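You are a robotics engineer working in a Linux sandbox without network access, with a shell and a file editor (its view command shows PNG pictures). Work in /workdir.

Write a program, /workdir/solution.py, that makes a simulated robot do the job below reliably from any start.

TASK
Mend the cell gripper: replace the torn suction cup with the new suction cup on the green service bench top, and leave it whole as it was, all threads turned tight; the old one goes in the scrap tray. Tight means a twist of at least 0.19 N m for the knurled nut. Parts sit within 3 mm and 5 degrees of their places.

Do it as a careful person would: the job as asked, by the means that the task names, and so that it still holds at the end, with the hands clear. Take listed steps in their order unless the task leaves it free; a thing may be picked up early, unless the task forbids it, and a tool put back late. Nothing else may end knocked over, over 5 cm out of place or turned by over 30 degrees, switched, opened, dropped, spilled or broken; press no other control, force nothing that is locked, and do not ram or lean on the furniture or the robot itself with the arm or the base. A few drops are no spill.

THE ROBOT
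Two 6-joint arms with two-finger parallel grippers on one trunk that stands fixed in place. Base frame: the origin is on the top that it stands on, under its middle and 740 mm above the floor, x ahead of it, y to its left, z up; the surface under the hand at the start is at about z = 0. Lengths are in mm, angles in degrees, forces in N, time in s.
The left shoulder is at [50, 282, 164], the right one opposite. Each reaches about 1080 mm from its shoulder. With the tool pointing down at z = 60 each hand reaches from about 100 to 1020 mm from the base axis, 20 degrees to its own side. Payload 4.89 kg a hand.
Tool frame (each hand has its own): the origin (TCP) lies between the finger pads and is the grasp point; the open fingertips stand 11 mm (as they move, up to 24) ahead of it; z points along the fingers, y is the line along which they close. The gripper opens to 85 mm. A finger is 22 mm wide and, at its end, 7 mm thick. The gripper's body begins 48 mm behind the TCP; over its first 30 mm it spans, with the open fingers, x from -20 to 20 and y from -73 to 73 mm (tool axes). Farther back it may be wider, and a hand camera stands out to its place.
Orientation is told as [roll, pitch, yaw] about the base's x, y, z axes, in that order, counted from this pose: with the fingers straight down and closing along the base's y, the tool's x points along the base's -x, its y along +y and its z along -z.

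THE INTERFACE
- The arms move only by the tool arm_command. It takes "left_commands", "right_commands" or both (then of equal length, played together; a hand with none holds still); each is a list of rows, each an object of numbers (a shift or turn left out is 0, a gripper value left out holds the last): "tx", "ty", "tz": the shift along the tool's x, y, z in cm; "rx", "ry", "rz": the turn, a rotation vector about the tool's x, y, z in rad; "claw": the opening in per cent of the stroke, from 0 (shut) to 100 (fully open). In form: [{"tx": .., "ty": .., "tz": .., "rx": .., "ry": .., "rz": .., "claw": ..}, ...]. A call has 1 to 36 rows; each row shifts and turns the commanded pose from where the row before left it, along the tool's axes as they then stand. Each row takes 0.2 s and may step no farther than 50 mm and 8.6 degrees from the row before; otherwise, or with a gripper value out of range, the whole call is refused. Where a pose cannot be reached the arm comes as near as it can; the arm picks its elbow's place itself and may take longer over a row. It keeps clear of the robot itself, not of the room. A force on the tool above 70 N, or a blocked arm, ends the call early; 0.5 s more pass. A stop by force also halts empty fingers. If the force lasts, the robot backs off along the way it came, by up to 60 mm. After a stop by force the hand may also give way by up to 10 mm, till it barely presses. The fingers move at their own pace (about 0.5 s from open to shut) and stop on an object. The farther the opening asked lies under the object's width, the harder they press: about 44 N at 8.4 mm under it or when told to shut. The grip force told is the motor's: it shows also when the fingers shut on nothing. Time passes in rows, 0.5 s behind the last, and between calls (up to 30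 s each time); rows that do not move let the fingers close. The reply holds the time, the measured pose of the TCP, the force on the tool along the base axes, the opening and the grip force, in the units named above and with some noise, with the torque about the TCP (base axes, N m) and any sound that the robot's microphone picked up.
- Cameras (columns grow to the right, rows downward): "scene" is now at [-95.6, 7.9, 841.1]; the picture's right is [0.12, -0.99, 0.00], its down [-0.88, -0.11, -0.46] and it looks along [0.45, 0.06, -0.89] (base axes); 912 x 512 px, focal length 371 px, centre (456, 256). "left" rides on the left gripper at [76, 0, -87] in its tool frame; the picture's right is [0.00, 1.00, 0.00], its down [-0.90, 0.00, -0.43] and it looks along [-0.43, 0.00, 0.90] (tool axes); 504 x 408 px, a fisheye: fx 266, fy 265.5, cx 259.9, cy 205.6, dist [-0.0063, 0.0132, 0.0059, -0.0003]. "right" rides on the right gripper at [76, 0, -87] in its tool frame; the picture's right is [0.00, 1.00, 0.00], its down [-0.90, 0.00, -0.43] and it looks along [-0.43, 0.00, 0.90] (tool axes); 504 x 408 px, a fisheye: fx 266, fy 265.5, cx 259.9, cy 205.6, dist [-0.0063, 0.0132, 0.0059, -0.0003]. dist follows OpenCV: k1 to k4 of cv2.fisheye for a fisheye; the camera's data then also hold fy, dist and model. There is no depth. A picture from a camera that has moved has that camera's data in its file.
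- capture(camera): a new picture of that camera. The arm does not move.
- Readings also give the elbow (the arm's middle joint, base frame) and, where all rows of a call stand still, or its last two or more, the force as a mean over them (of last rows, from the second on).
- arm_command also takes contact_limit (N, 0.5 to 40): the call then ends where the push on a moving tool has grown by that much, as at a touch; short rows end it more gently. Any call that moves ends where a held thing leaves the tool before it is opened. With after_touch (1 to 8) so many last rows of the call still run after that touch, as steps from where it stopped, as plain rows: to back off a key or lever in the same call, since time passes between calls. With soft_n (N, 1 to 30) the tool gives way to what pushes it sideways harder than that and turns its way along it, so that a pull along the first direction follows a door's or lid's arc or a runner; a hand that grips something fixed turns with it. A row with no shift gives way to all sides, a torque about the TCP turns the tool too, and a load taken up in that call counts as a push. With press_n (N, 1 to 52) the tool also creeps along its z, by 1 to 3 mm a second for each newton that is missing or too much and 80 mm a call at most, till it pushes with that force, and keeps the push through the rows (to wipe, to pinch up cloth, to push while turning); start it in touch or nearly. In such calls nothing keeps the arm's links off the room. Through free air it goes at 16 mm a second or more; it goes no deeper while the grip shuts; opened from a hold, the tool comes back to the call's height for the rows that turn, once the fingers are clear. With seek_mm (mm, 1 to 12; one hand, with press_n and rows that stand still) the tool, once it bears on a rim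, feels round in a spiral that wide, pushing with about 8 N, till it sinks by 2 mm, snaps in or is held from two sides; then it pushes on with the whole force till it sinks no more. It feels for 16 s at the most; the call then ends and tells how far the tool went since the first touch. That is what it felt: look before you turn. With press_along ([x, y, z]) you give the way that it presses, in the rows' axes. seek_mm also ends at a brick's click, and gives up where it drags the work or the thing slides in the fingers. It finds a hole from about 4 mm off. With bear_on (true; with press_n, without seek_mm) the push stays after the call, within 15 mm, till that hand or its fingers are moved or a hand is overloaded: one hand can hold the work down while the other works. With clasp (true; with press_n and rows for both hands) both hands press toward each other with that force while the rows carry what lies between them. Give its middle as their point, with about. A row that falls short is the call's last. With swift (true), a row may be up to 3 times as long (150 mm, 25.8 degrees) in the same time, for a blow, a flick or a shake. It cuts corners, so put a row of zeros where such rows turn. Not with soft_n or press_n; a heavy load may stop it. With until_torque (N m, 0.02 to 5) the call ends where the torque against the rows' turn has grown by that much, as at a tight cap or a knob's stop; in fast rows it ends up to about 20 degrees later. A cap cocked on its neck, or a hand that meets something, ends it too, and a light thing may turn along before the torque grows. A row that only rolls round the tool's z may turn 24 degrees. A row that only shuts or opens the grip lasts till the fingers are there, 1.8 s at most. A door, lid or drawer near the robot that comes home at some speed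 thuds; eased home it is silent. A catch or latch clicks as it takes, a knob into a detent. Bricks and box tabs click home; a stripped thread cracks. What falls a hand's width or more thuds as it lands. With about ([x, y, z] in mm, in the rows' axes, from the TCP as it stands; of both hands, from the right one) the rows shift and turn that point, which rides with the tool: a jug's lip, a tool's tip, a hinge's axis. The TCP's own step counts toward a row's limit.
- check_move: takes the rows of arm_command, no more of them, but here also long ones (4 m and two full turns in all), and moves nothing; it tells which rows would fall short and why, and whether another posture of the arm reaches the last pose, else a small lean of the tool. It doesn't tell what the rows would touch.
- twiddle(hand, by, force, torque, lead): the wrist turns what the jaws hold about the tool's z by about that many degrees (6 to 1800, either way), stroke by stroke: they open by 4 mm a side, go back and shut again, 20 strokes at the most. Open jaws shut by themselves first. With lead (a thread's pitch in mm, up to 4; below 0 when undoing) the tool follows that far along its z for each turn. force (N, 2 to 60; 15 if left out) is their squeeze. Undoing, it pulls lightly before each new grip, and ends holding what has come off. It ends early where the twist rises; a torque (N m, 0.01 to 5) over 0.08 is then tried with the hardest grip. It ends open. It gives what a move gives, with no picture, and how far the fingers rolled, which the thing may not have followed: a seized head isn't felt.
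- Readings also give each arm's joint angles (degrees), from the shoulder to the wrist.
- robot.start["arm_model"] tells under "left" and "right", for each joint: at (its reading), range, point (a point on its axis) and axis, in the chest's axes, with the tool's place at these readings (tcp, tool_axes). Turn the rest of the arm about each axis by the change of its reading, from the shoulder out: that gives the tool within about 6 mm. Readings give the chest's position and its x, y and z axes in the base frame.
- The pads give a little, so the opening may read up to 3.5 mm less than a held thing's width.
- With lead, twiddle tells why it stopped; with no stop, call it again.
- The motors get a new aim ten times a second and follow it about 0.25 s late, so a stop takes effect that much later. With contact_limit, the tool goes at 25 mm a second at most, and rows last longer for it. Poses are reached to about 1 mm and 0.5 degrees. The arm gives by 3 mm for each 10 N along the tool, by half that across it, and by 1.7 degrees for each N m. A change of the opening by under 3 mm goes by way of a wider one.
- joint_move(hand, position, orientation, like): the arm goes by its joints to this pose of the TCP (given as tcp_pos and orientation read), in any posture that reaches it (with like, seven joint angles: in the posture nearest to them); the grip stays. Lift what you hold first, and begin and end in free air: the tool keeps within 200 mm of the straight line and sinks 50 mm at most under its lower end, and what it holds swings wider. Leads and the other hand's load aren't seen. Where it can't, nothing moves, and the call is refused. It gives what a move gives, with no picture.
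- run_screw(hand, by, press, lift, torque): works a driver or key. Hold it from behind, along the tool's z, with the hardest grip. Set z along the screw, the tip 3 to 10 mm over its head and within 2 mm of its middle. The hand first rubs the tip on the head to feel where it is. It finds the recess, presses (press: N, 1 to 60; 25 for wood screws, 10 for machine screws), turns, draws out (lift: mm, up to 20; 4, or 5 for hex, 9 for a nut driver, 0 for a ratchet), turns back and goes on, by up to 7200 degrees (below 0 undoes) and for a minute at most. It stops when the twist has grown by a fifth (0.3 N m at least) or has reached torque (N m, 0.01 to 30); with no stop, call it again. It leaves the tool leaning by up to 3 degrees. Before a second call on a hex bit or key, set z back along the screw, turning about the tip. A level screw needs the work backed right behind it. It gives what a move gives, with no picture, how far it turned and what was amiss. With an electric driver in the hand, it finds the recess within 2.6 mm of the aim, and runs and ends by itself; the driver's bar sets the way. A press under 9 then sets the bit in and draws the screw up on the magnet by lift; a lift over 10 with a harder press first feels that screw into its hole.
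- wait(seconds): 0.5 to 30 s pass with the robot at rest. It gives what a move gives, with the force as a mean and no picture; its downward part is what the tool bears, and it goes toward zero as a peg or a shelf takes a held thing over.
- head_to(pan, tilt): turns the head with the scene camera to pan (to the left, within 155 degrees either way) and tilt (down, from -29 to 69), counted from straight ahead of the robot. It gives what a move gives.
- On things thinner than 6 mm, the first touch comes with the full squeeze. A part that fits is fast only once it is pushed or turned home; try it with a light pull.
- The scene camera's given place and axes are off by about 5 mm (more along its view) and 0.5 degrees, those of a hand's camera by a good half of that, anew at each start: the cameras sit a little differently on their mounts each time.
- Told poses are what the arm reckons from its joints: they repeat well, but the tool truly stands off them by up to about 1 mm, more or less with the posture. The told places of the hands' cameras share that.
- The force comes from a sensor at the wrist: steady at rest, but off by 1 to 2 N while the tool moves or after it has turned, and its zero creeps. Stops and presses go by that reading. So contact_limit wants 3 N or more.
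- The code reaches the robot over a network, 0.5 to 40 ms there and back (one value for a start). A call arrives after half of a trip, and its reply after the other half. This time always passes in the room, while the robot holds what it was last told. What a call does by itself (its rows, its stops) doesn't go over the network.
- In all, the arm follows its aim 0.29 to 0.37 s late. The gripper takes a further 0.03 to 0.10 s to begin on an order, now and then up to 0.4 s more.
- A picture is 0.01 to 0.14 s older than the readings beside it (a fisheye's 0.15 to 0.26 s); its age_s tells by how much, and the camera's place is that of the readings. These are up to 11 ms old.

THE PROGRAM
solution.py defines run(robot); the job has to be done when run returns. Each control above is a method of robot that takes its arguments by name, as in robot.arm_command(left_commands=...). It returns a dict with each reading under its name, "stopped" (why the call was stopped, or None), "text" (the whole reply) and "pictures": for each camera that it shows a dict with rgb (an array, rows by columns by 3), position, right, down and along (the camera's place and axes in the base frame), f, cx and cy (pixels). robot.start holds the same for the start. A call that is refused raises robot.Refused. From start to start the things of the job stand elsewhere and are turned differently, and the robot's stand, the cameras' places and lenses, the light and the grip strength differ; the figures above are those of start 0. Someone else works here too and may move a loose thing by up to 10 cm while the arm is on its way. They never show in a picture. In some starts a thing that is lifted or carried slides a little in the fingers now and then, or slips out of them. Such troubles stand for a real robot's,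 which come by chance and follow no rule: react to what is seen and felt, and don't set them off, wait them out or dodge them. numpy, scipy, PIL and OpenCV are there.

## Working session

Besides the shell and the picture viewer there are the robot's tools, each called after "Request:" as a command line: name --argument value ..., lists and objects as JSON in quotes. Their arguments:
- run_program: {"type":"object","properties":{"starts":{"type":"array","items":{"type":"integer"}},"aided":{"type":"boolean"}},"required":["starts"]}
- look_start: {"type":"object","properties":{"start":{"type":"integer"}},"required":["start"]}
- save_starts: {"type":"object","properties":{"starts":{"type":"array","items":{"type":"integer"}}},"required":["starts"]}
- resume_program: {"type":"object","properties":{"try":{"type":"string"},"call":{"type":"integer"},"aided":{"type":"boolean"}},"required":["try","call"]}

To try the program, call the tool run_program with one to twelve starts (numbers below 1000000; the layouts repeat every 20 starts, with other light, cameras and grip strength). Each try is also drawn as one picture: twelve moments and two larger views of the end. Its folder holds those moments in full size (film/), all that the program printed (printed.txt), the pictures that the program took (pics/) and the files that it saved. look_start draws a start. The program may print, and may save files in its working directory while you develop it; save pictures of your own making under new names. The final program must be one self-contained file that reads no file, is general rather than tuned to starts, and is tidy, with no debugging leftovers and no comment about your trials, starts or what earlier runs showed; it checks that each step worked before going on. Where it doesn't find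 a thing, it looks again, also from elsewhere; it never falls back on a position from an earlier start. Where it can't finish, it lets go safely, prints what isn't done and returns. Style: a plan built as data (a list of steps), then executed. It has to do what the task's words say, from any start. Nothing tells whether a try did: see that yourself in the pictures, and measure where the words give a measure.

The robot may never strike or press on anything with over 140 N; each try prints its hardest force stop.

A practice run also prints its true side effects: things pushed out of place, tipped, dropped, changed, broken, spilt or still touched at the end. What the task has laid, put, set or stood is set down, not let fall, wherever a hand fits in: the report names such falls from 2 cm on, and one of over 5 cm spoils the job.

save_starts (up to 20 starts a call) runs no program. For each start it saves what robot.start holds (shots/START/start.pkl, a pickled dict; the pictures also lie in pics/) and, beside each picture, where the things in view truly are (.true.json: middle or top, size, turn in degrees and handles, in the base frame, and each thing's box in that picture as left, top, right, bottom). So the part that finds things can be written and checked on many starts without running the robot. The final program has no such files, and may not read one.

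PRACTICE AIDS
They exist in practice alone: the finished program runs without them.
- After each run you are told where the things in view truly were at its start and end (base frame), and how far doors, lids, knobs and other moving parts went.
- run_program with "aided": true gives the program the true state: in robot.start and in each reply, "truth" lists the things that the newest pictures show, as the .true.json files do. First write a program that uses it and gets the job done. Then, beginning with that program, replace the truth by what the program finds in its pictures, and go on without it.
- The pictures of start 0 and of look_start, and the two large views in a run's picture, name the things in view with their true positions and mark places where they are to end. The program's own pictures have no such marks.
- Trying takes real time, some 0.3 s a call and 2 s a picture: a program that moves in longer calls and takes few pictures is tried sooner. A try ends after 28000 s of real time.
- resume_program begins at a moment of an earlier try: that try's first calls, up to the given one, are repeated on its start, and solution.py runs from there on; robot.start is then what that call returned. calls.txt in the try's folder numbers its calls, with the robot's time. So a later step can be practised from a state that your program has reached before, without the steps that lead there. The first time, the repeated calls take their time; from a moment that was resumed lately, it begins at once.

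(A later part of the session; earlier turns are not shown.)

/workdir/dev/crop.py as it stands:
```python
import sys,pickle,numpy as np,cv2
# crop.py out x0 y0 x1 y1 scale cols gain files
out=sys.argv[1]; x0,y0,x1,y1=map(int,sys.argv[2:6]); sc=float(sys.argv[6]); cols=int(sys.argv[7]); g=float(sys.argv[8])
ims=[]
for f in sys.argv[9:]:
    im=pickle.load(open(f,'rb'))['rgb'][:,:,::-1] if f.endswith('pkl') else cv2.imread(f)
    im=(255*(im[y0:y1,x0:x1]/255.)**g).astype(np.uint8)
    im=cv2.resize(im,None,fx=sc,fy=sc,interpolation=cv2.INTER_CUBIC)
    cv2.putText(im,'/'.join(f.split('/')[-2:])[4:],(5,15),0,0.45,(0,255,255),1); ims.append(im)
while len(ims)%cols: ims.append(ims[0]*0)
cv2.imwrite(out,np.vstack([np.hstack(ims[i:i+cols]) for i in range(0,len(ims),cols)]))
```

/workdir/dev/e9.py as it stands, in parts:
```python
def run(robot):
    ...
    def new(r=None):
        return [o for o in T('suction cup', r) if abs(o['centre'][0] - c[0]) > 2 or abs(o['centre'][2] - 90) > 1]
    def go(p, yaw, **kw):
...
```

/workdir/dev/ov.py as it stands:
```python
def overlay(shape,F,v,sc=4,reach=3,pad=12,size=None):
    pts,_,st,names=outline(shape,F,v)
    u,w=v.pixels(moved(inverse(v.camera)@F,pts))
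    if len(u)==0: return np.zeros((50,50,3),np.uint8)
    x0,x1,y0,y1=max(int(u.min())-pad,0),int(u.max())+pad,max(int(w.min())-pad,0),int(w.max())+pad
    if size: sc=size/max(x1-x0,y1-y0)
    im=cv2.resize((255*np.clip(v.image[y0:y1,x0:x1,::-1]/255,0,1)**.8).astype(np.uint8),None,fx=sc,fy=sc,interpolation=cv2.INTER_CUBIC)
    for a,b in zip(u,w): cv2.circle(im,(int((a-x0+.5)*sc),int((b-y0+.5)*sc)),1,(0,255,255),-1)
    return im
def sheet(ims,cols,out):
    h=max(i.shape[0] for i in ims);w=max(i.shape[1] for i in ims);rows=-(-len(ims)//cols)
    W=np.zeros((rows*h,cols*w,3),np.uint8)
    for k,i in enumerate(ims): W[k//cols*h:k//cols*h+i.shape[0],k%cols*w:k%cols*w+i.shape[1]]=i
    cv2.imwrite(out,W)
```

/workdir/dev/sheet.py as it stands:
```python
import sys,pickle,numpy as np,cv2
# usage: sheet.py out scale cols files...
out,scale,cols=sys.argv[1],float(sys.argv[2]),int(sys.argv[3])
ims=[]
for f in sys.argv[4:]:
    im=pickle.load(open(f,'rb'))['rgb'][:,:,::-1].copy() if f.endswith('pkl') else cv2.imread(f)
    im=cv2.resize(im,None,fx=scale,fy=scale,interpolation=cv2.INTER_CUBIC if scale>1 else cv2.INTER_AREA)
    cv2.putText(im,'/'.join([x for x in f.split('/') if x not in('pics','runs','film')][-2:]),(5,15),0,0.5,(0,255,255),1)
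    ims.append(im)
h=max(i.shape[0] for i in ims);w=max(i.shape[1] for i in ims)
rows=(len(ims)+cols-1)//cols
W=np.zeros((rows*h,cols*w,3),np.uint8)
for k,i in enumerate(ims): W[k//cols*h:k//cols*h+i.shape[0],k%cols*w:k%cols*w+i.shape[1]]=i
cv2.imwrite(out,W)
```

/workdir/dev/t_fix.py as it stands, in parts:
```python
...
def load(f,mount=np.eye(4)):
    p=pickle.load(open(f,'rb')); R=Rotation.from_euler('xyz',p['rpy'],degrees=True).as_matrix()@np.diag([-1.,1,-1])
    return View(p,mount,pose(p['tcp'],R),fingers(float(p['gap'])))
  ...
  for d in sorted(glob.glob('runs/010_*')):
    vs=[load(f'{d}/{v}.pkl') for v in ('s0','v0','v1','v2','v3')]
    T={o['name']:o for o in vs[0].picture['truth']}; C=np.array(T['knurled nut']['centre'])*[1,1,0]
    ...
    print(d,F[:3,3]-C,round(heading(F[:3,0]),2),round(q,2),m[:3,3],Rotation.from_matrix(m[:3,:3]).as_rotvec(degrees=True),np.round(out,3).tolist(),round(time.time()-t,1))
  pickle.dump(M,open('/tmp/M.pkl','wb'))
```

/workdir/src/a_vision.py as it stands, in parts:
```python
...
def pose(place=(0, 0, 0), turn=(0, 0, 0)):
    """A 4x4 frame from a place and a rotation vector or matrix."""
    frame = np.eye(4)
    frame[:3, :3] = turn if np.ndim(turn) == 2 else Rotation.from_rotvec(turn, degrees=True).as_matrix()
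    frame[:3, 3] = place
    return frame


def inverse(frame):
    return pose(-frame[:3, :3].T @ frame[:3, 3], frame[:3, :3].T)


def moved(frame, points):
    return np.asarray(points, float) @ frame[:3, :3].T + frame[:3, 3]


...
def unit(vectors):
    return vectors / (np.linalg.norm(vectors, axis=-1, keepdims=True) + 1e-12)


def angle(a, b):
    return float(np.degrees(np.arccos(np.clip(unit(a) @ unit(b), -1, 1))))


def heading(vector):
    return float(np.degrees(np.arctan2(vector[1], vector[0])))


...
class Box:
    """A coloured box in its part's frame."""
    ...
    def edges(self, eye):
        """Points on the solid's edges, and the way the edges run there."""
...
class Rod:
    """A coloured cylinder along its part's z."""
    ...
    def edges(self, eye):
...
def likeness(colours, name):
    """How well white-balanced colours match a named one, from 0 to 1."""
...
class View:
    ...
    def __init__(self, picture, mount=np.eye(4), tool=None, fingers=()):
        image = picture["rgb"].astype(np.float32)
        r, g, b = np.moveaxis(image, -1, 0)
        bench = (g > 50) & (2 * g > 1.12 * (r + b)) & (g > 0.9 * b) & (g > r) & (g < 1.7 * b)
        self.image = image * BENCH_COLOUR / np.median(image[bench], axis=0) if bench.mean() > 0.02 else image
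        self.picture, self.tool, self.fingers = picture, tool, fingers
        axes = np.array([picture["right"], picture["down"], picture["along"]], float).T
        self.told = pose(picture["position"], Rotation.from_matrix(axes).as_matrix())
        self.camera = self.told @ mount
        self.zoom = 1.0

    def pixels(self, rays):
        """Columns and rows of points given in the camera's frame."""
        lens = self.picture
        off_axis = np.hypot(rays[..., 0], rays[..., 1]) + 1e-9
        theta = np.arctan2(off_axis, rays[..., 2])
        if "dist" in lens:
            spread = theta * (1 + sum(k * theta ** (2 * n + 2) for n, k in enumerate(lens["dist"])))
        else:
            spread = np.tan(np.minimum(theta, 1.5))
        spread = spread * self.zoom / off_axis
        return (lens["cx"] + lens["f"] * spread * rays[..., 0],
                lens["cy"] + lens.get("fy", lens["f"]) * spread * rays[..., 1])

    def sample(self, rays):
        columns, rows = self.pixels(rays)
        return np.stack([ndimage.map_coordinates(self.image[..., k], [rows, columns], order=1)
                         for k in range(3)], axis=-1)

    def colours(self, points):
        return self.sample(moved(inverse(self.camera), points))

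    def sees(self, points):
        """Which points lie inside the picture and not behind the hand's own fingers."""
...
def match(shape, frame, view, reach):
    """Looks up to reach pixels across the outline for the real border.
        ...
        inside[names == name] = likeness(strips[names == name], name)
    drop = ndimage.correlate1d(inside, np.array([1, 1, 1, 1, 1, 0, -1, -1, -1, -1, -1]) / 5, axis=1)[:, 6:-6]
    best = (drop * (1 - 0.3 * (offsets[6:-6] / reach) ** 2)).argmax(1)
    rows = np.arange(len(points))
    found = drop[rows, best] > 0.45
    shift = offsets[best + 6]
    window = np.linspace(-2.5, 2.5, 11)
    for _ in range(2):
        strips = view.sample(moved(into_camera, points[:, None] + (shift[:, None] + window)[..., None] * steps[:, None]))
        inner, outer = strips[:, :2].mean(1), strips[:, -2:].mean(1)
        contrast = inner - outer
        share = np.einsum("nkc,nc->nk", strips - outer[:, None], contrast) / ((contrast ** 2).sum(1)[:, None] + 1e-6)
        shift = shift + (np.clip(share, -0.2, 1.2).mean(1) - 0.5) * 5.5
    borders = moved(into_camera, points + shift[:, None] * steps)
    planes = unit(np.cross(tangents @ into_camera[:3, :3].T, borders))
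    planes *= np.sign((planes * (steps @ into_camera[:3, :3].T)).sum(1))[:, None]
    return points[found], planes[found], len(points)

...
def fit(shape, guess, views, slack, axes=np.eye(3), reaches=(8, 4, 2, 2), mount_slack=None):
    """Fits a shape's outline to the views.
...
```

View /tmp/a.png

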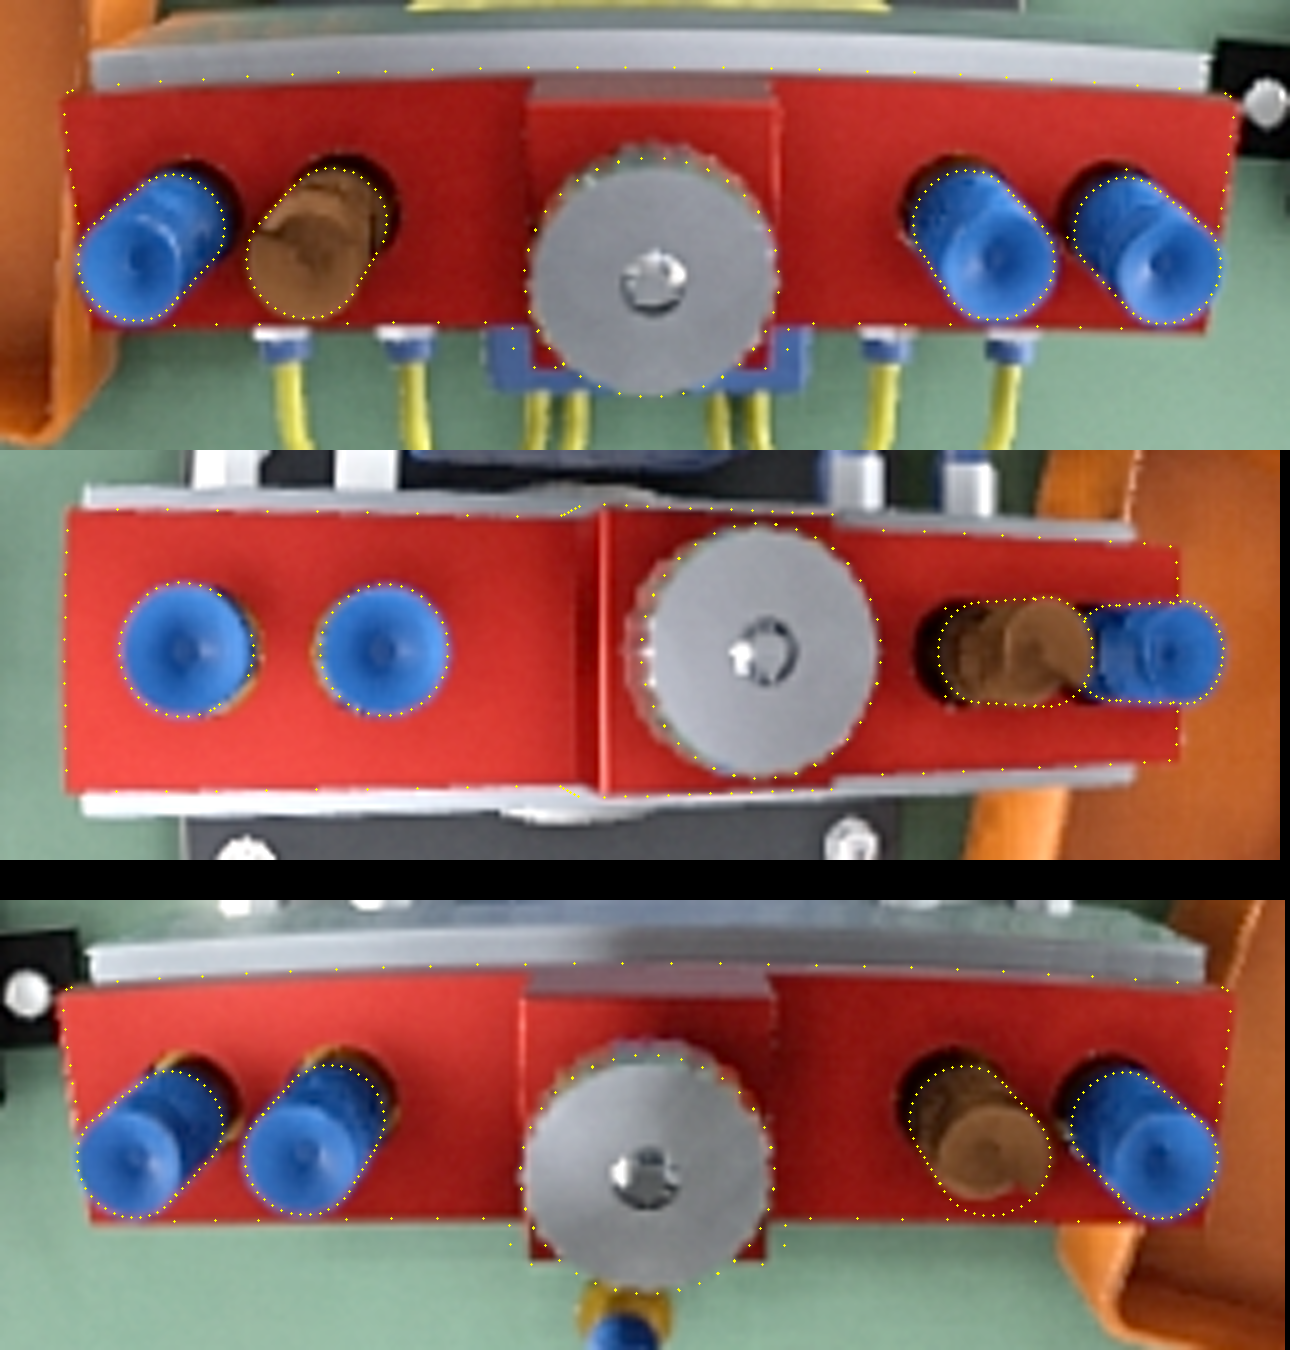

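View /tmp/b.png

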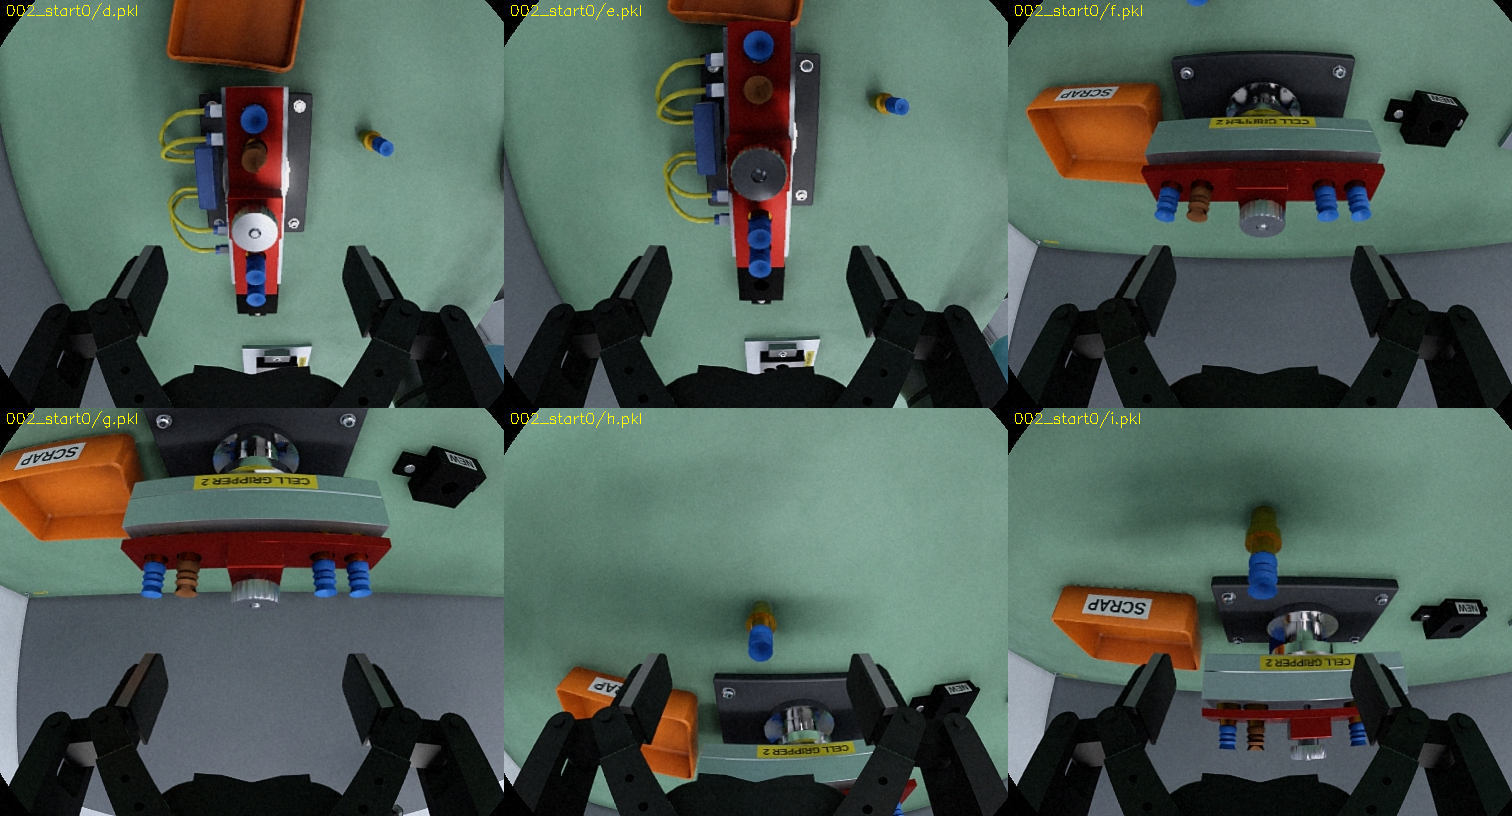

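```bash
cd /workdir; cat > dev/t_dims.py <<'E'
__name__='x'
exec(open('dev/t_fix.py').read()); exec(open('dev/ov.py').read())
from scipy.spatial import cKDTree
D=dict(L=75.01,W=16.01,pt=93.01,B=14.01,bt=108.02,nr=13.01,s1=38.01,s2=58.51,br=6.51,b0=35.1,ct=52.01,cr=9.01,c0=18.01,c1=24.02,sr=6.01,kr=5.9)
FIXED=['L','ct']
def cupm(D,col,x=0,z=0): return [Rod(c,r,(a+z,b+z),x) for c,r,a,b in(('brass',D['sr'],0,D['c0']),('brass',D['cr'],D['c0'],D['c1']),('brass',D['kr'],D['c1'],D['b0']),(col,D['br'],D['b0'],D['ct']))]
def fixm(D): return [Box('red',(-D['L'],D['L']),(-D['W'],D['W']),(88,D['pt'])),Box('red',(-D['B'],D['B']),(-D['W'],D['W']),(D['pt'],D['bt'])),Rod('plain',D['nr'],(113,122.9)),Rod('steel',D['nr'],(122.9,123))]+[s for x in (-D['s2'],-D['s1'],D['s1'],D['s2']) for s in [Rod('plain',7.5,(88,94),x)]+cupm(D,'blue' if x!=-D['s1'] else 'plain',x,64)[3:]]
M=pickle.load(open('/tmp/M.pkl','rb')); keys=[k for k in D if k not in FIXED]; zoom={d:1. for d in M}
V={d:[load(f'{d}/{v}.pkl') for v in ('s0','v0','v1','v2','v3')] for d in M}
U={d:[load(f'{d}/{v}.pkl') for v in ('c0','c1','c2')] for d in M}
def cand(shape,eye): return np.vstack([s.edges(eye)[0] for s in shape if s.colour!='plain'])
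for it in range(4):
  H=np.zeros((len(keys),)*2); g=np.zeros(len(keys)); E=[]
  for d in M:
    m,F=M[d]; vs=V[d]; us=U[d][:2 if '16' in d else 3]
    for v in vs+us: v.camera=v.told; v.zoom=zoom[d]
    F,q=fit(fixm(D),F,vs,(10,10,0,0,0,5),reaches=(12,8,4,2,2),mount_slack=(3,3,3,.5,.5,.5)); m=inverse(vs[0].told)@vs[0].camera; M[d]=(m,F)
    for v in us: v.camera=v.told@m
    t=[o for o in us[1].picture['truth'] if o['name']=='suction cup' and o['centre'][2]<40][0]; c=np.array(t['centre'])
    K,q2=fit(cupm(D,'blue'),pose(c-26*Z),us,(5,5,1,5,5,0))
    rows=[];res=[]
    for mk,P,ws,o in((fixm,F,vs,7),(lambda D:cupm(D,'blue'),K,us,13)):
      for v in ws:
        pts,pl,_=match(mk(D),P,v,2); eye=moved(inverse(P),v.camera[:3,3]); c0=cand(mk(D),eye); idx=cKDTree(c0).query(pts)[1]
        def r(pts,P=P,cam=v.camera,z=0):
            u=unit(moved(inverse(cam)@P,pts)); th=np.arccos(u[:,2])*(1+z); u=np.c_[unit(u[:,:2])*np.sin(th)[:,None],np.cos(th)]; return (u*pl).sum(1)*266
        r0=r(pts); J=np.zeros((len(pts),len(keys)+19)); h=1e-4
        for k,key in enumerate(keys): J[:,k]=(r(cand(mk({**D,key:D[key]+h}),eye)[idx])-r0)/h
        for k in range(6):
            e=np.eye(6)[k]*h; J[:,len(keys)+k]=(r(pts,cam=v.camera@pose(e[:3],e[3:]))-r0)/h; J[:,len(keys)+o+k]=(r(pts,P=P@pose(e[:3],e[3:]))-r0)/h
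        J[:,len(keys)+6]=(r(pts,z=h)-r0)/h
        w=1/np.sqrt(1+(r0/.5)**2); rows.append(J*w[:,None]); res.append(r0*w); E.append(np.minimum(abs(r0),1))
    J=np.vstack(rows); r0=np.concatenate(res); A=J.T@J; b=J.T@r0; n=len(keys)
    A[n:,n:]+=np.diag(1/np.array([3,3,3,.5,.5,.5,.02,10,10,1e-3,1e-3,1e-3,5,5,5,.01,.01,.01,1e-3])**2)
    S=np.linalg.inv(A[n:,n:]); H+=A[:n,:n]-A[:n,n:]@S@A[n:,:n]; g+=b[:n]-A[:n,n:]@S@b[n:]
    if it: zoom[d]*=1-(S@b[n:])[6]
    if it==3: print(d,'zoom %.4f'%zoom[d],F[:3,3],round(heading(F[:3,0]),2),round(q,2),m[:3,3],'cup',moved(K,26*Z)-c,round(angle(K[:3,2],Z),1),round(q2,2))
  dx=-np.linalg.solve(H+np.eye(len(keys)),g)
  for k,x in zip(keys,dx): D[k]+=x
  print(np.concatenate(E).mean(),{k:round(float(v),2) for k,v in D.items()})
pickle.dump(M,open('/tmp/M.pkl','wb'))
E
python3 dev/t_dims.py
```

```text
0.45456661916592983 {'L': 75.01, 'W': 15.82, 'pt': 94.03, 'B': 13.88, 'bt': 108.14, 'nr': 12.77, 's1': 38.13, 's2': 58.58, 'br': 6.46, 'b0': 34.9, 'ct': 52.01, 'cr': 9.1, 'c0': 18.41, 'c1': 23.72, 'sr': 5.96, 'kr': 5.9}
0.3677346550309119 {'L': 75.01, 'W': 15.76, 'pt': 94.33, 'B': 13.83, 'bt': 108.14, 'nr': 12.66, 's1': 38.2, 's2': 58.64, 'br': 6.44, 'b0': 34.78, 'ct': 52.01, 'cr': 9.15, 'c0': 18.66, 'c1': 23.57, 'sr': 5.93, 'kr': 5.9}
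0.3431447561271944 {'L': 75.01, 'W': 15.73, 'pt': 94.43, 'B': 13.82, 'bt': 108.09, 'nr': 12.61, 's1': 38.23, 's2': 58.67, 'br': 6.42, 'b0': 34.71, 'ct': 52.01, 'cr': 9.17, 'c0': 18.83, 'c1': 23.53, 'sr': 5.88, 'kr': 5.9}
runs/010_start1 zoom 0.9999 [318.75 -29.5    0.  ] 89.9 0.92 [-0.83 -0.16  3.93] cup [-0.05 -0.82 -0.07] 2.2 0.91
runs/010_start12 zoom 1.0037 [268.77 -28.91   0.  ] 89.91 0.92 [-0.94  1.9  -1.92] cup [-0.4   0.19  0.05] 1.7 0.86
runs/010_start13 zoom 1.0033 [367.49 -29.13   0.  ] 90.11 0.94 [ 1.29 -2.26 -1.18] cup [-0.22 -0.09  1.59] 6.8 0.92
runs/010_start15 zoom 1.0042 [268.28  21.74   0.  ] 89.71 0.84 [-0.46 -0.12  1.08] cup [0.35 0.89 0.16] 0.5 0.91
runs/010_start16 zoom 1.0036 [418.72 -78.58   0.  ] 90.0 0.94 [-1.04  2.99  0.71] cup [-0.27  0.74  0.45] 2.7 0.93
runs/010_start19 zoom 1.0052 [317.09  20.84   0.  ] 89.8 0.93 [-0.04  0.86 -5.52] cup [-0.77 -0.47  0.9 ] 0.5 0.9
runs/010_start2 zoom 1.0017 [267.65 -29.89   0.  ] 90.02 0.95 [-1.71  0.15  1.97] cup [-0.43 -0.91  1.87] 1.1 0.89
runs/010_start3 zoom 1.0016 [318.21  21.53   0.  ] 90.26 0.95 [ 0.69  0.99 -0.9 ] cup [-0.37  0.35  0.39] 2.7 0.92
runs/010_start4 zoom 1.0044 [368.05  22.09   0.  ] 90.08 0.94 [-3.02 -1.57 -2.55] cup [-0.15  0.39  0.3 ] 0.1 0.92
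runs/010_start6 zoom 0.9992 [318.75  20.6    0.  ] 89.88 0.95 [-0.42  2.18 -2.68] cup [ 0.72 -0.49  0.84] 0.9 0.89
runs/010_start7 zoom 1.0023 [268.21  20.01   0.  ] 89.72 0.96 [ 0.44 -1.46 -3.05] cup [ 0.16 -1.27 -0.02] 0.1 0.93
runs/010_start9 zoom 1.0022 [418.15  20.49   0.  ] 90.45 0.94 [ 1.19  0.25 -2.88] cup [-0.83 -1.16  0.73] 2.0 0.88
0.33700970634664545 {'L': 75.01, 'W': 15.72, 'pt': 94.47, 'B': 13.82, 'bt': 108.06, 'nr': 12.59, 's1': 38.25, 's2': 58.69, 'br': 6.42, 'b0': 34.68, 'ct': 52.01, 'cr': 9.18, 'c0': 18.99, 'c1': 23.51, 'sr': 5.84, 'kr': 5.9}
```

```bash
cd /workdir; cp src/a_vision.py /tmp/keep.py; sed -i 's/+ window)\[..., None\] \* steps\[:, None\]))/+ window)[..., None] * steps[:, None])) ** 2.0/' src/a_vision.py; python3 dev/t_dims.py | tail -13 | cut -c1-260; cp /tmp/keep.py src/a_vision.py
python3 dev/crop.py /tmp/a.png 225 85 285 200 7 1 0.6 runs/002_start0/i.pkl; python3 dev/crop.py /tmp/b.png 110 110 300 215 6 1 0.7 runs/002_start0/g.pkl; python3 dev/sheet.py /tmp/c.png 0.7 2 /tmp/b.png /tmp/a.png
```

```text
runs/010_start1 zoom 1.0061 [318.73 -29.5    0.  ] 89.79 0.93 [-0.67 -0.03  3.24] cup [ 0.67 -0.74  0.71] 1.6 0.9
runs/010_start12 zoom 1.0045 [268.74 -28.93   0.  ] 89.86 0.92 [-0.92  1.83 -2.06] cup [0.26 0.25 0.79] 0.9 0.89
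runs/010_start13 zoom 1.0027 [367.46 -29.12   0.  ] 89.97 0.93 [ 1.44 -2.43 -1.15] cup [ 0.06 -0.58  0.38] 6.7 0.93
runs/010_start15 zoom 1.0017 [268.27  21.74   0.  ] 89.7 0.82 [-0.44 -0.29  1.26] cup [0.01 0.94 0.25] 0.6 0.9
runs/010_start16 zoom 1.0027 [418.7  -78.58   0.  ] 89.96 0.9 [-1.02  2.85  0.67] cup [-0.31  0.84  0.33] 2.3 0.84
runs/010_start19 zoom 1.0028 [317.1   20.85   0.  ] 89.72 0.93 [ 0.09  0.58 -5.2 ] cup [-0.76 -0.5   0.36] 0.2 0.89
runs/010_start2 zoom 1.0009 [267.63 -29.9    0.  ] 89.91 0.93 [-1.48  0.07  2.04] cup [-0.3  -0.79  1.24] 0.4 0.87
runs/010_start3 zoom 1.0026 [318.19  21.54   0.  ] 90.16 0.94 [ 0.84  0.96 -1.1 ] cup [-0.13  0.43  0.65] 2.0 0.84
runs/010_start4 zoom 1.0003 [368.01  22.05   0.  ] 90.02 0.92 [-2.93 -1.87 -2.13] cup [-0.3   0.36  0.1 ] 0.7 0.9
runs/010_start6 zoom 0.9976 [318.72  20.63   0.  ] 89.92 0.93 [-0.36  2.04 -2.56] cup [ 0.82 -0.45  0.06] 0.3 0.91
runs/010_start7 zoom 1.0015 [268.18  20.04   0.  ] 89.63 0.95 [ 0.61 -1.63 -3.  ] cup [-0.02 -1.34  0.12] 0.6 0.93
runs/010_start9 zoom 0.9995 [418.12  20.49   0.  ] 90.37 0.92 [ 1.35  0.06 -2.68] cup [-0.62 -1.13  0.46] 0.7 0.84
0.32067091186968333 {'L': 75.01, 'W': 15.92, 'pt': 94.53, 'B': 13.93, 'bt': 107.47, 'nr': 12.42, 's1': 38.25, 's2': 58.69, 'br': 6.4, 'b0': 35.52, 'ct': 52.01, 'cr': 9.18, 'c0': 19.09, 'c1': 23.97, 'sr': 5.85, 'kr': 5.9}
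```

View /tmp/c.png

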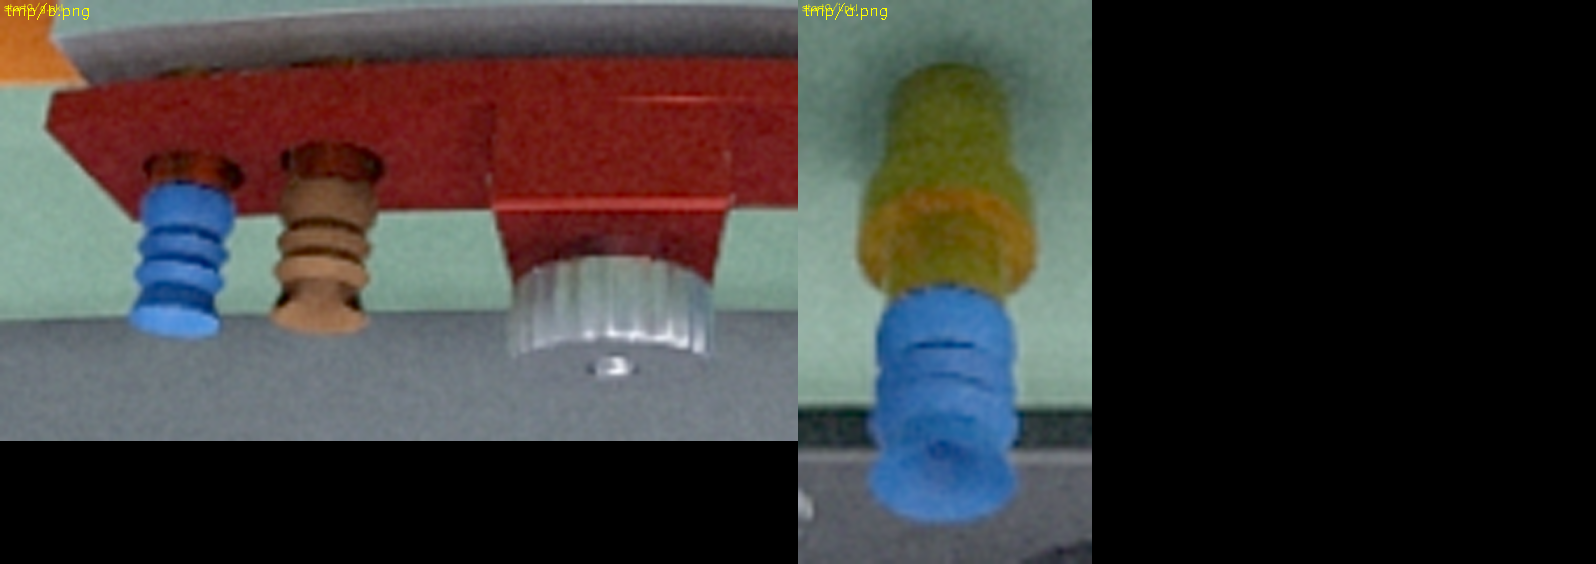

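```bash
cd /workdir; python3 - <<'E'
s=open('src/a_vision.py').read()
s=s.replace("""        strips = view.sample(moved(into_camera, points[:, None] + (shift[:, None] + window)[..., None] * steps[:, None]))
""","""        across = points[:, None] + (shift[:, None] + window)[..., None] * steps[:, None]
        strips = view.sample(moved(into_camera, across)) ** 2
""").replace("        self.zoom = 1.0\n","").replace("spread * self.zoom / off_axis","spread / off_axis")
open('src/a_vision.py','w').write(s)
E
cat > dev/models.py <<'E'
def cup(col,x=0,z=0):
    return [Rod(c,r,(a+z,b+z),x) for c,r,a,b in(('brass',5.9,0.3,19),('brass',9.1,19,24),('brass',5.9,24,35.6),(col,6.45,35.6,52))]
SL=(-58.6,-38.2,38.2,58.6)
def plate(z=0): return [Box('red',(-75,75),(-16,16),(z,z+6.2)),Box('red',(-14,14),(-16,16),(z+6,z+19.7))]
def nut(z=0): return [Rod('plain',13,(z+5,z+14)),Rod('steel',12.5,(z+14.8,z+15)),Rod('plain',3,(z+14,z+15.1))]
FIX=plate(88)+nut(108)+[s for x in SL for s in [Rod('plain',7.5,(88,94.3),x)]+cup('blue' if x!=-38.2 else 'plain',x,64)[3:]]
E
cat > dev/t_hand.py <<'E'
__name__='x'
exec(open('dev/t_fix.py').read()); exec(open('dev/ov.py').read()); exec(open('dev/models.py').read())
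def calib(d,names=('s0','v0','v1','v2','v3')):
    vs=[load(f'{d}/{v}.pkl') for v in names]
    T={o['name']:o for o in vs[0].picture['truth']}; C=np.array(T['knurled nut']['centre'])*[1,1,0]
    F,q=fit(FIX,pose(C+[2,-2,0],[0,0,91]),vs,(10,10,0,0,0,5),reaches=(12,8,4,2,2),mount_slack=(3,3,3,.5,.5,.5))
    return inverse(vs[0].told)@vs[0].camera,F
def show(n,v,P,q):
    h=inverse(v.tool)@P; print('   ',n,'foot in tool',h[:3,3],'lean x %.1f y %.1f'%tuple(np.degrees(h[:2,2])),'yaw %.1f'%heading(h[:3,0]),round(q,2))
ims=[]
for d in sorted(glob.glob('runs/010_*')):
    if '16' in d: continue
    m,F=calib(d); us=[load(f'{d}/{v}.pkl',m) for v in('c0','c1')]
    c=np.array([o for o in us[1].picture['truth'] if o['name']=='suction cup' and o['centre'][2]<40][0]['centre'])
    K,q=fit(cup('blue'),pose(c-26*Z),us,(5,5,.3,0,0,0)); print(d,F[:3,3],K[:3,3],round(q,2))
    v=load(f'{d}/c3.pkl',m); H=inverse(v.tool)@K; show('pred',v,K,0); o=[]
    for n in('c3','c4','c5','c6','c7'):
        v=load(f'{d}/{n}.pkl',m)
        if v.picture['gap']<5: break
        P,q=fit(cup('blue'),v.tool@H,[v],(3,1,3,0,6,0),v.tool[:3,:3],reaches=(6,3,2,2)); h=inverse(v.tool)@P; o.append('%s x%.1f y%.1f z%.1f l%.1f q%.2f'%(n,*h[:3,3],np.degrees(h[0,2]),q))
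    print('   ',' | '.join(o))
m,F=calib('runs/007_start0',('v0','v1','v2','v3')); print(F[:3,3])
for f,sh,z in [('006_start0/'+n,nut(),27) for n in 'abc']+[('007_start0/'+n,nut(),27) for n in('a','k','l','m')]+[('006_start0/'+n,plate(),30) for n in 'hij']+[('007_start0/'+n,plate(),30) for n in 'i']+[('006_start0/'+n,cup('brown'),52) for n in 'op']:
    v=load(f'runs/{f}.pkl',m); P,q=fit(sh,v.tool@pose(z*Z,180*X),[v],(3,1,3,0,6,1),v.tool[:3,:3]); show(f,v,P,q); ims.append(overlay(sh,P,v,size=300))
sheet(ims,5,'/tmp/a.png')
E
python3 dev/t_hand.py
```

```text
runs/010_start1 [318.73 -29.5    0.  ] [419.64  73.12  -0.05] 0.85
    pred foot in tool [ 1.23  1.28 53.55] lean x -0.1 y 0.0 yaw 0.1 0
    c3 x1.9 y0.4 z51.8 l1.1 q0.85 | c4 x2.2 y0.5 z51.8 l0.5 q0.94 | c5 x2.2 y-0.3 z53.4 l-0.6 q0.60 | c6 x1.8 y1.0 z51.9 l0.8 q0.91 | c7 x1.8 y0.5 z52.0 l0.9 q0.92
runs/010_start12 [268.75 -28.95   0.  ] [369.05  40.14   0.04] 0.89
    pred foot in tool [ 0.55 -0.45 53.17] lean x 0.0 y -0.1 yaw 0.1 0
    c3 x1.1 y-0.3 z51.0 l1.5 q0.70 | c4 x0.4 y-0.4 z53.1 l0.6 q0.62 | c5 x2.0 y-0.8 z52.4 l-1.9 q0.46 | c6 x0.8 y-0.1 z52.7 l0.3 q0.62 | c7 x1.7 y0.0 z51.3 l0.4 q0.74
runs/010_start13 [367.46 -29.12   0.  ] [343.75 166.91   0.93] 0.5
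    pred foot in tool [ 1.56  0.41 52.77] lean x -0.1 y 0.1 yaw 133.7 0
    c3 x-1.9 y-0.4 z51.5 l6.6 q0.81 | c4 x-0.5 y-0.6 z51.6 l4.3 q0.76 | c5 x-1.3 y1.2 z50.7 l5.7 q0.58 | c6 x-0.4 y-0.6 z51.9 l4.4 q0.76 | c7 x-1.5 y-0.4 z50.3 l7.3 q0.77
runs/010_start15 [268.28  21.74   0.  ] [165.31 -37.03   0.06] 0.88
    pred foot in tool [-0.43  1.77 53.84] lean x -0.2 y -0.1 yaw -179.8 0
    c3 x1.1 y0.8 z53.3 l-1.4 q0.87 | c4 x0.7 y0.2 z52.1 l0.1 q0.84
runs/010_start19 [317.1   20.84   0.  ] [259.49 -42.38   0.02] 0.91
    pred foot in tool [-0.27 -0.28 54.48] lean x 0.2 y 0.0 yaw -177.1 0
    c3 x0.3 y-0.3 z55.1 l-0.3 q0.68 | c4 x1.1 y-0.1 z53.7 l-0.6 q0.71 | c5 x0.3 y0.1 z53.7 l-0.1 q0.60 | c6 x1.4 y0.1 z53.4 l-0.6 q0.76 | c7 x-0.2 y-0.1 z53.5 l1.9 q0.71
runs/010_start2 [267.63 -29.91   0.  ] [305.26 133.27   0.09] 0.92
    pred foot in tool [-0.74  0.53 53.91] lean x 0.0 y 0.0 yaw 0.2 0
    c3 x0.5 y0.4 z52.1 l0.0 q0.70 | c4 x1.1 y0.7 z51.6 l-0.1 q0.72 | c5 x2.5 y0.4 z52.9 l-1.9 q0.66 | c6 x1.1 y1.0 z51.8 l-0.2 q0.70 | c7 x-0.2 y0.6 z50.9 l1.9 q0.82
runs/010_start3 [318.19  21.53   0.  ] [448.06  38.33  -0.04] 0.79
    pred foot in tool [ 0.65  0.17 54.54] lean x -0.1 y 0.0 yaw -0.2 0
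    c3 x1.4 y-0.7 z52.0 l1.9 q0.71 | c4 x2.2 y-0.2 z52.7 l0.3 q0.83 | c5 x2.0 y-0.0 z53.6 l-1.7 q0.60 | c6 x2.1 y-0.1 z52.2 l0.7 q0.83 | c7 x1.6 y-0.5 z52.5 l1.2 q0.77
runs/010_start4 [368.01  22.03   0.  ] [281.98  74.45   0.01] 0.89
    pred foot in tool [ 0.6   0.75 53.19] lean x -0.2 y 0.0 yaw 179.9 0
    c3 x2.6 y0.7 z51.5 l-0.9 q0.88 | c4 x1.5 y0.9 z52.2 l-0.5 q0.79 | c5 x2.9 y0.2 z52.7 l-3.3 q0.50
runs/010_start6 [318.71  20.63   0.  ] [254.81  24.69  -0.01] 0.95
    pred foot in tool [-0.91 -0.59 54.31] lean x 0.0 y 0.3 yaw 180.0 0
    c3 x0.7 y-1.1 z52.9 l-0.5 q0.79 | c4 x0.9 y-0.1 z53.0 l-0.3 q0.70 | c5 x2.7 y-0.8 z53.8 l-1.9 q0.48 | c6 x1.1 y-0.3 z52.9 l-0.0 q0.65 | c7 x0.7 y-0.6 z52.4 l0.7 q0.83
runs/010_start7 [268.18  20.03   0.  ] [184.22 140.69   0.06] 0.95
    pred foot in tool [ 0.47 -1.62 54.54] lean x -0.2 y -0.1 yaw 179.9 0
    c3 x2.2 y-1.2 z53.5 l-1.1 q0.92 | c4 x2.1 y-1.3 z53.1 l-0.6 q0.88 | c5 x3.0 y-0.9 z52.9 l0.2 q0.59 | c6 x2.3 y-1.8 z53.2 l-0.4 q0.79 | c7 x1.9 y-1.4 z53.0 l-0.2 q0.94
runs/010_start9 [418.12  20.49   0.  ] [509.21  63.84   0.01] 0.81
    pred foot in tool [-1.09  1.45 54.08] lean x 0.1 y -0.2 yaw 0.0 0
    c3 x0.2 y1.0 z53.0 l-0.1 q0.65 | c4 x1.1 y1.2 z53.3 l-0.1 q0.60 | c5 x2.7 y0.8 z52.5 l-1.1 q0.54 | c6 x0.9 y1.1 z52.7 l-0.2 q0.67 | c7 x0.8 y0.9 z52.4 l-0.1 q0.87
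[368.88  21.32   0.  ]
    006_start0/a foot in tool [ 0.01  0.35 27.91] lean x -1.4 y 0.0 yaw -0.0 0.79
    006_start0/b foot in tool [-1.48 -0.91 28.84] lean x -0.1 y -0.0 yaw 0.0 0.85
    006_start0/c foot in tool [-0.82 -0.77 28.72] lean x -0.9 y -0.0 yaw 0.0 1.0
    007_start0/a foot in tool [ 0.58  0.22 30.08] lean x -1.8 y 0.0 yaw -0.0 1.0
    007_start0/k foot in tool [-0.84 -0.57 30.68] lean x -0.1 y 0.0 yaw -0.0 1.0
    007_start0/l foot in tool [-0.05  0.49 28.55] lean x -0.5 y 0.0 yaw -0.0 0.98
    007_start0/m foot in tool [ 0.04  0.31 29.14] lean x -0.4 y 0.0 yaw -0.0 1.0
    006_start0/h foot in tool [ 0.22 -1.08 29.54] lean x 0.3 y 0.0 yaw 0.0 0.9
    006_start0/i foot in tool [ 0.66 -0.97 29.37] lean x 0.2 y 0.0 yaw 0.0 0.92
    006_start0/j foot in tool [ 0.21 -1.18 29.6 ] lean x 0.9 y 0.0 yaw 0.0 0.93
    007_start0/i foot in tool [ 0.36 -0.99 30.1 ] lean x 0.2 y 0.0 yaw 0.1 0.92
    006_start0/o foot in tool [ 0.48 -0.52 52.22] lean x 1.2 y -0.0 yaw -0.0 0.11
    006_start0/p foot in tool [-2.55 -1.66 50.28] lean x 7.1 y 0.0 yaw 0.0 0.24
```

View /tmp/a.png

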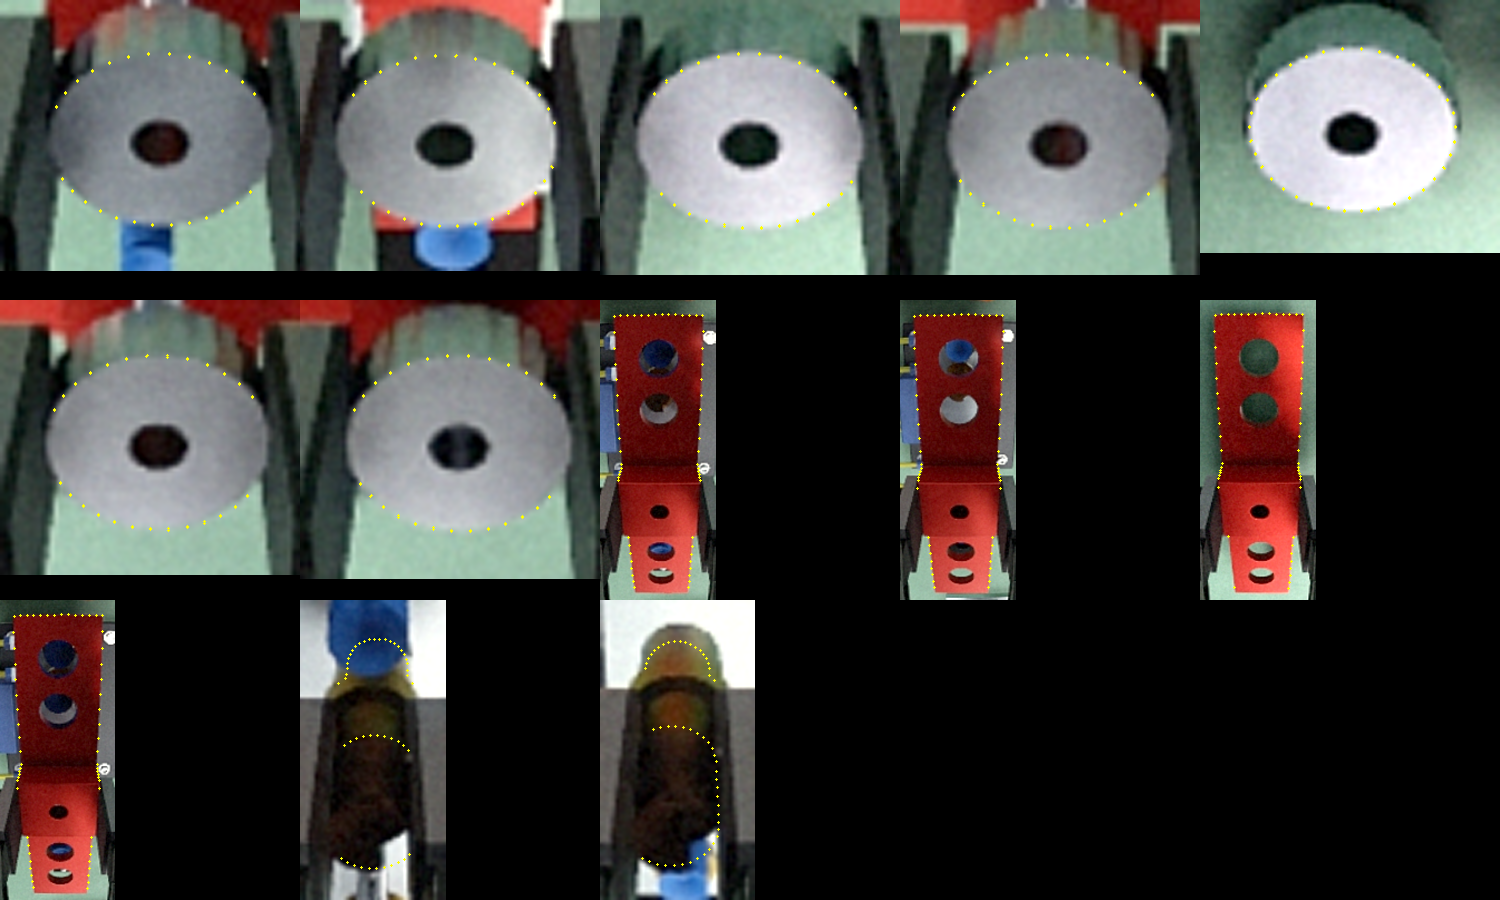

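```bash
cd /workdir; cat > /tmp/t.py <<'E'
src=open('dev/t_hand.py').read(); exec(src[:src.index('ims=[]')])
xs,ys,zs=np.arange(-60,81,1.5),np.arange(-90,216,1.5),np.arange(0,100,1.5)
G=np.stack(np.meshgrid(xs,ys,zs,indexing='ij'),-1).reshape(-1,3); n=np.zeros(len(G)); yel=n.copy(); grn=n.copy()
sets=[(d,('s0','v0','v1','v2','v3'),[f'{d}/{v}' for v in('v0','v1','v2','v3','c0','c1')]) for d in ['runs/010_start%d'%k for k in(2,9,13,16,7,12)]]
sets.append(('runs/007_start0',('v0','v1','v2','v3'),['runs/002_start0/'+k for k in 'fghi']+['runs/006_start0/'+k for k in 'cdejk']))
for d,cal,fs in sets:
    m,F=calib(d,cal)
    for f in fs:
        v=load(f+'.pkl',m); P=G+F[:3,3]; s=v.sees(P); c=v.colours(P); n+=s; yel+=s*(likeness(c,'brass')>.5)*(c[:,1]>0.8*c[:,0])
        grn+=s*(likeness(c,'green')>.9)*(c[:,1]>70)*(c[:,1]>1.24*c[:,0])*(c[:,1]>1.12*c[:,2])
sh=(len(xs),len(ys),len(zs)); Yl=(yel/(n+1)).reshape(sh); O=(grn/(n+1)<0.06).reshape(sh)
import matplotlib; matplotlib.use('Agg'); import matplotlib.pyplot as plt
f,a=plt.subplots(3,2,figsize=(15,11))
a[0,0].imshow(Yl.max(2),extent=(ys[0],ys[-1],xs[0],xs[-1]),origin='lower',vmin=.3);a[1,0].imshow(Yl.max(1).T,extent=(xs[0],xs[-1],0,zs[-1]),origin='lower',vmin=.3);a[2,0].imshow(Yl.max(0).T,extent=(ys[0],ys[-1],0,zs[-1]),origin='lower',vmin=.3)
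a[0,1].imshow((O*zs).max(2),extent=(ys[0],ys[-1],xs[0],xs[-1]),origin='lower');a[1,1].imshow(O[:,:125].sum(1).T,extent=(xs[0],xs[-1],0,zs[-1]),origin='lower');a[2,1].imshow(O.sum(0).T,extent=(ys[0],ys[-1],0,zs[-1]),origin='lower')
for x in a.flat: x.grid(alpha=.3)
plt.tight_layout(); plt.savefig('/tmp/a.png',dpi=90)
E
python3 /tmp/t.py
```

```text
Traceback (most recent call last):
  File "/tmp/t.py", line 12, in <module>
    import matplotlib; matplotlib.use('Agg'); import matplotlib.pyplot as plt
    ^^^^^^^^^^^^^^^^^
ModuleNotFoundError: No module named 'matplotlib'
```

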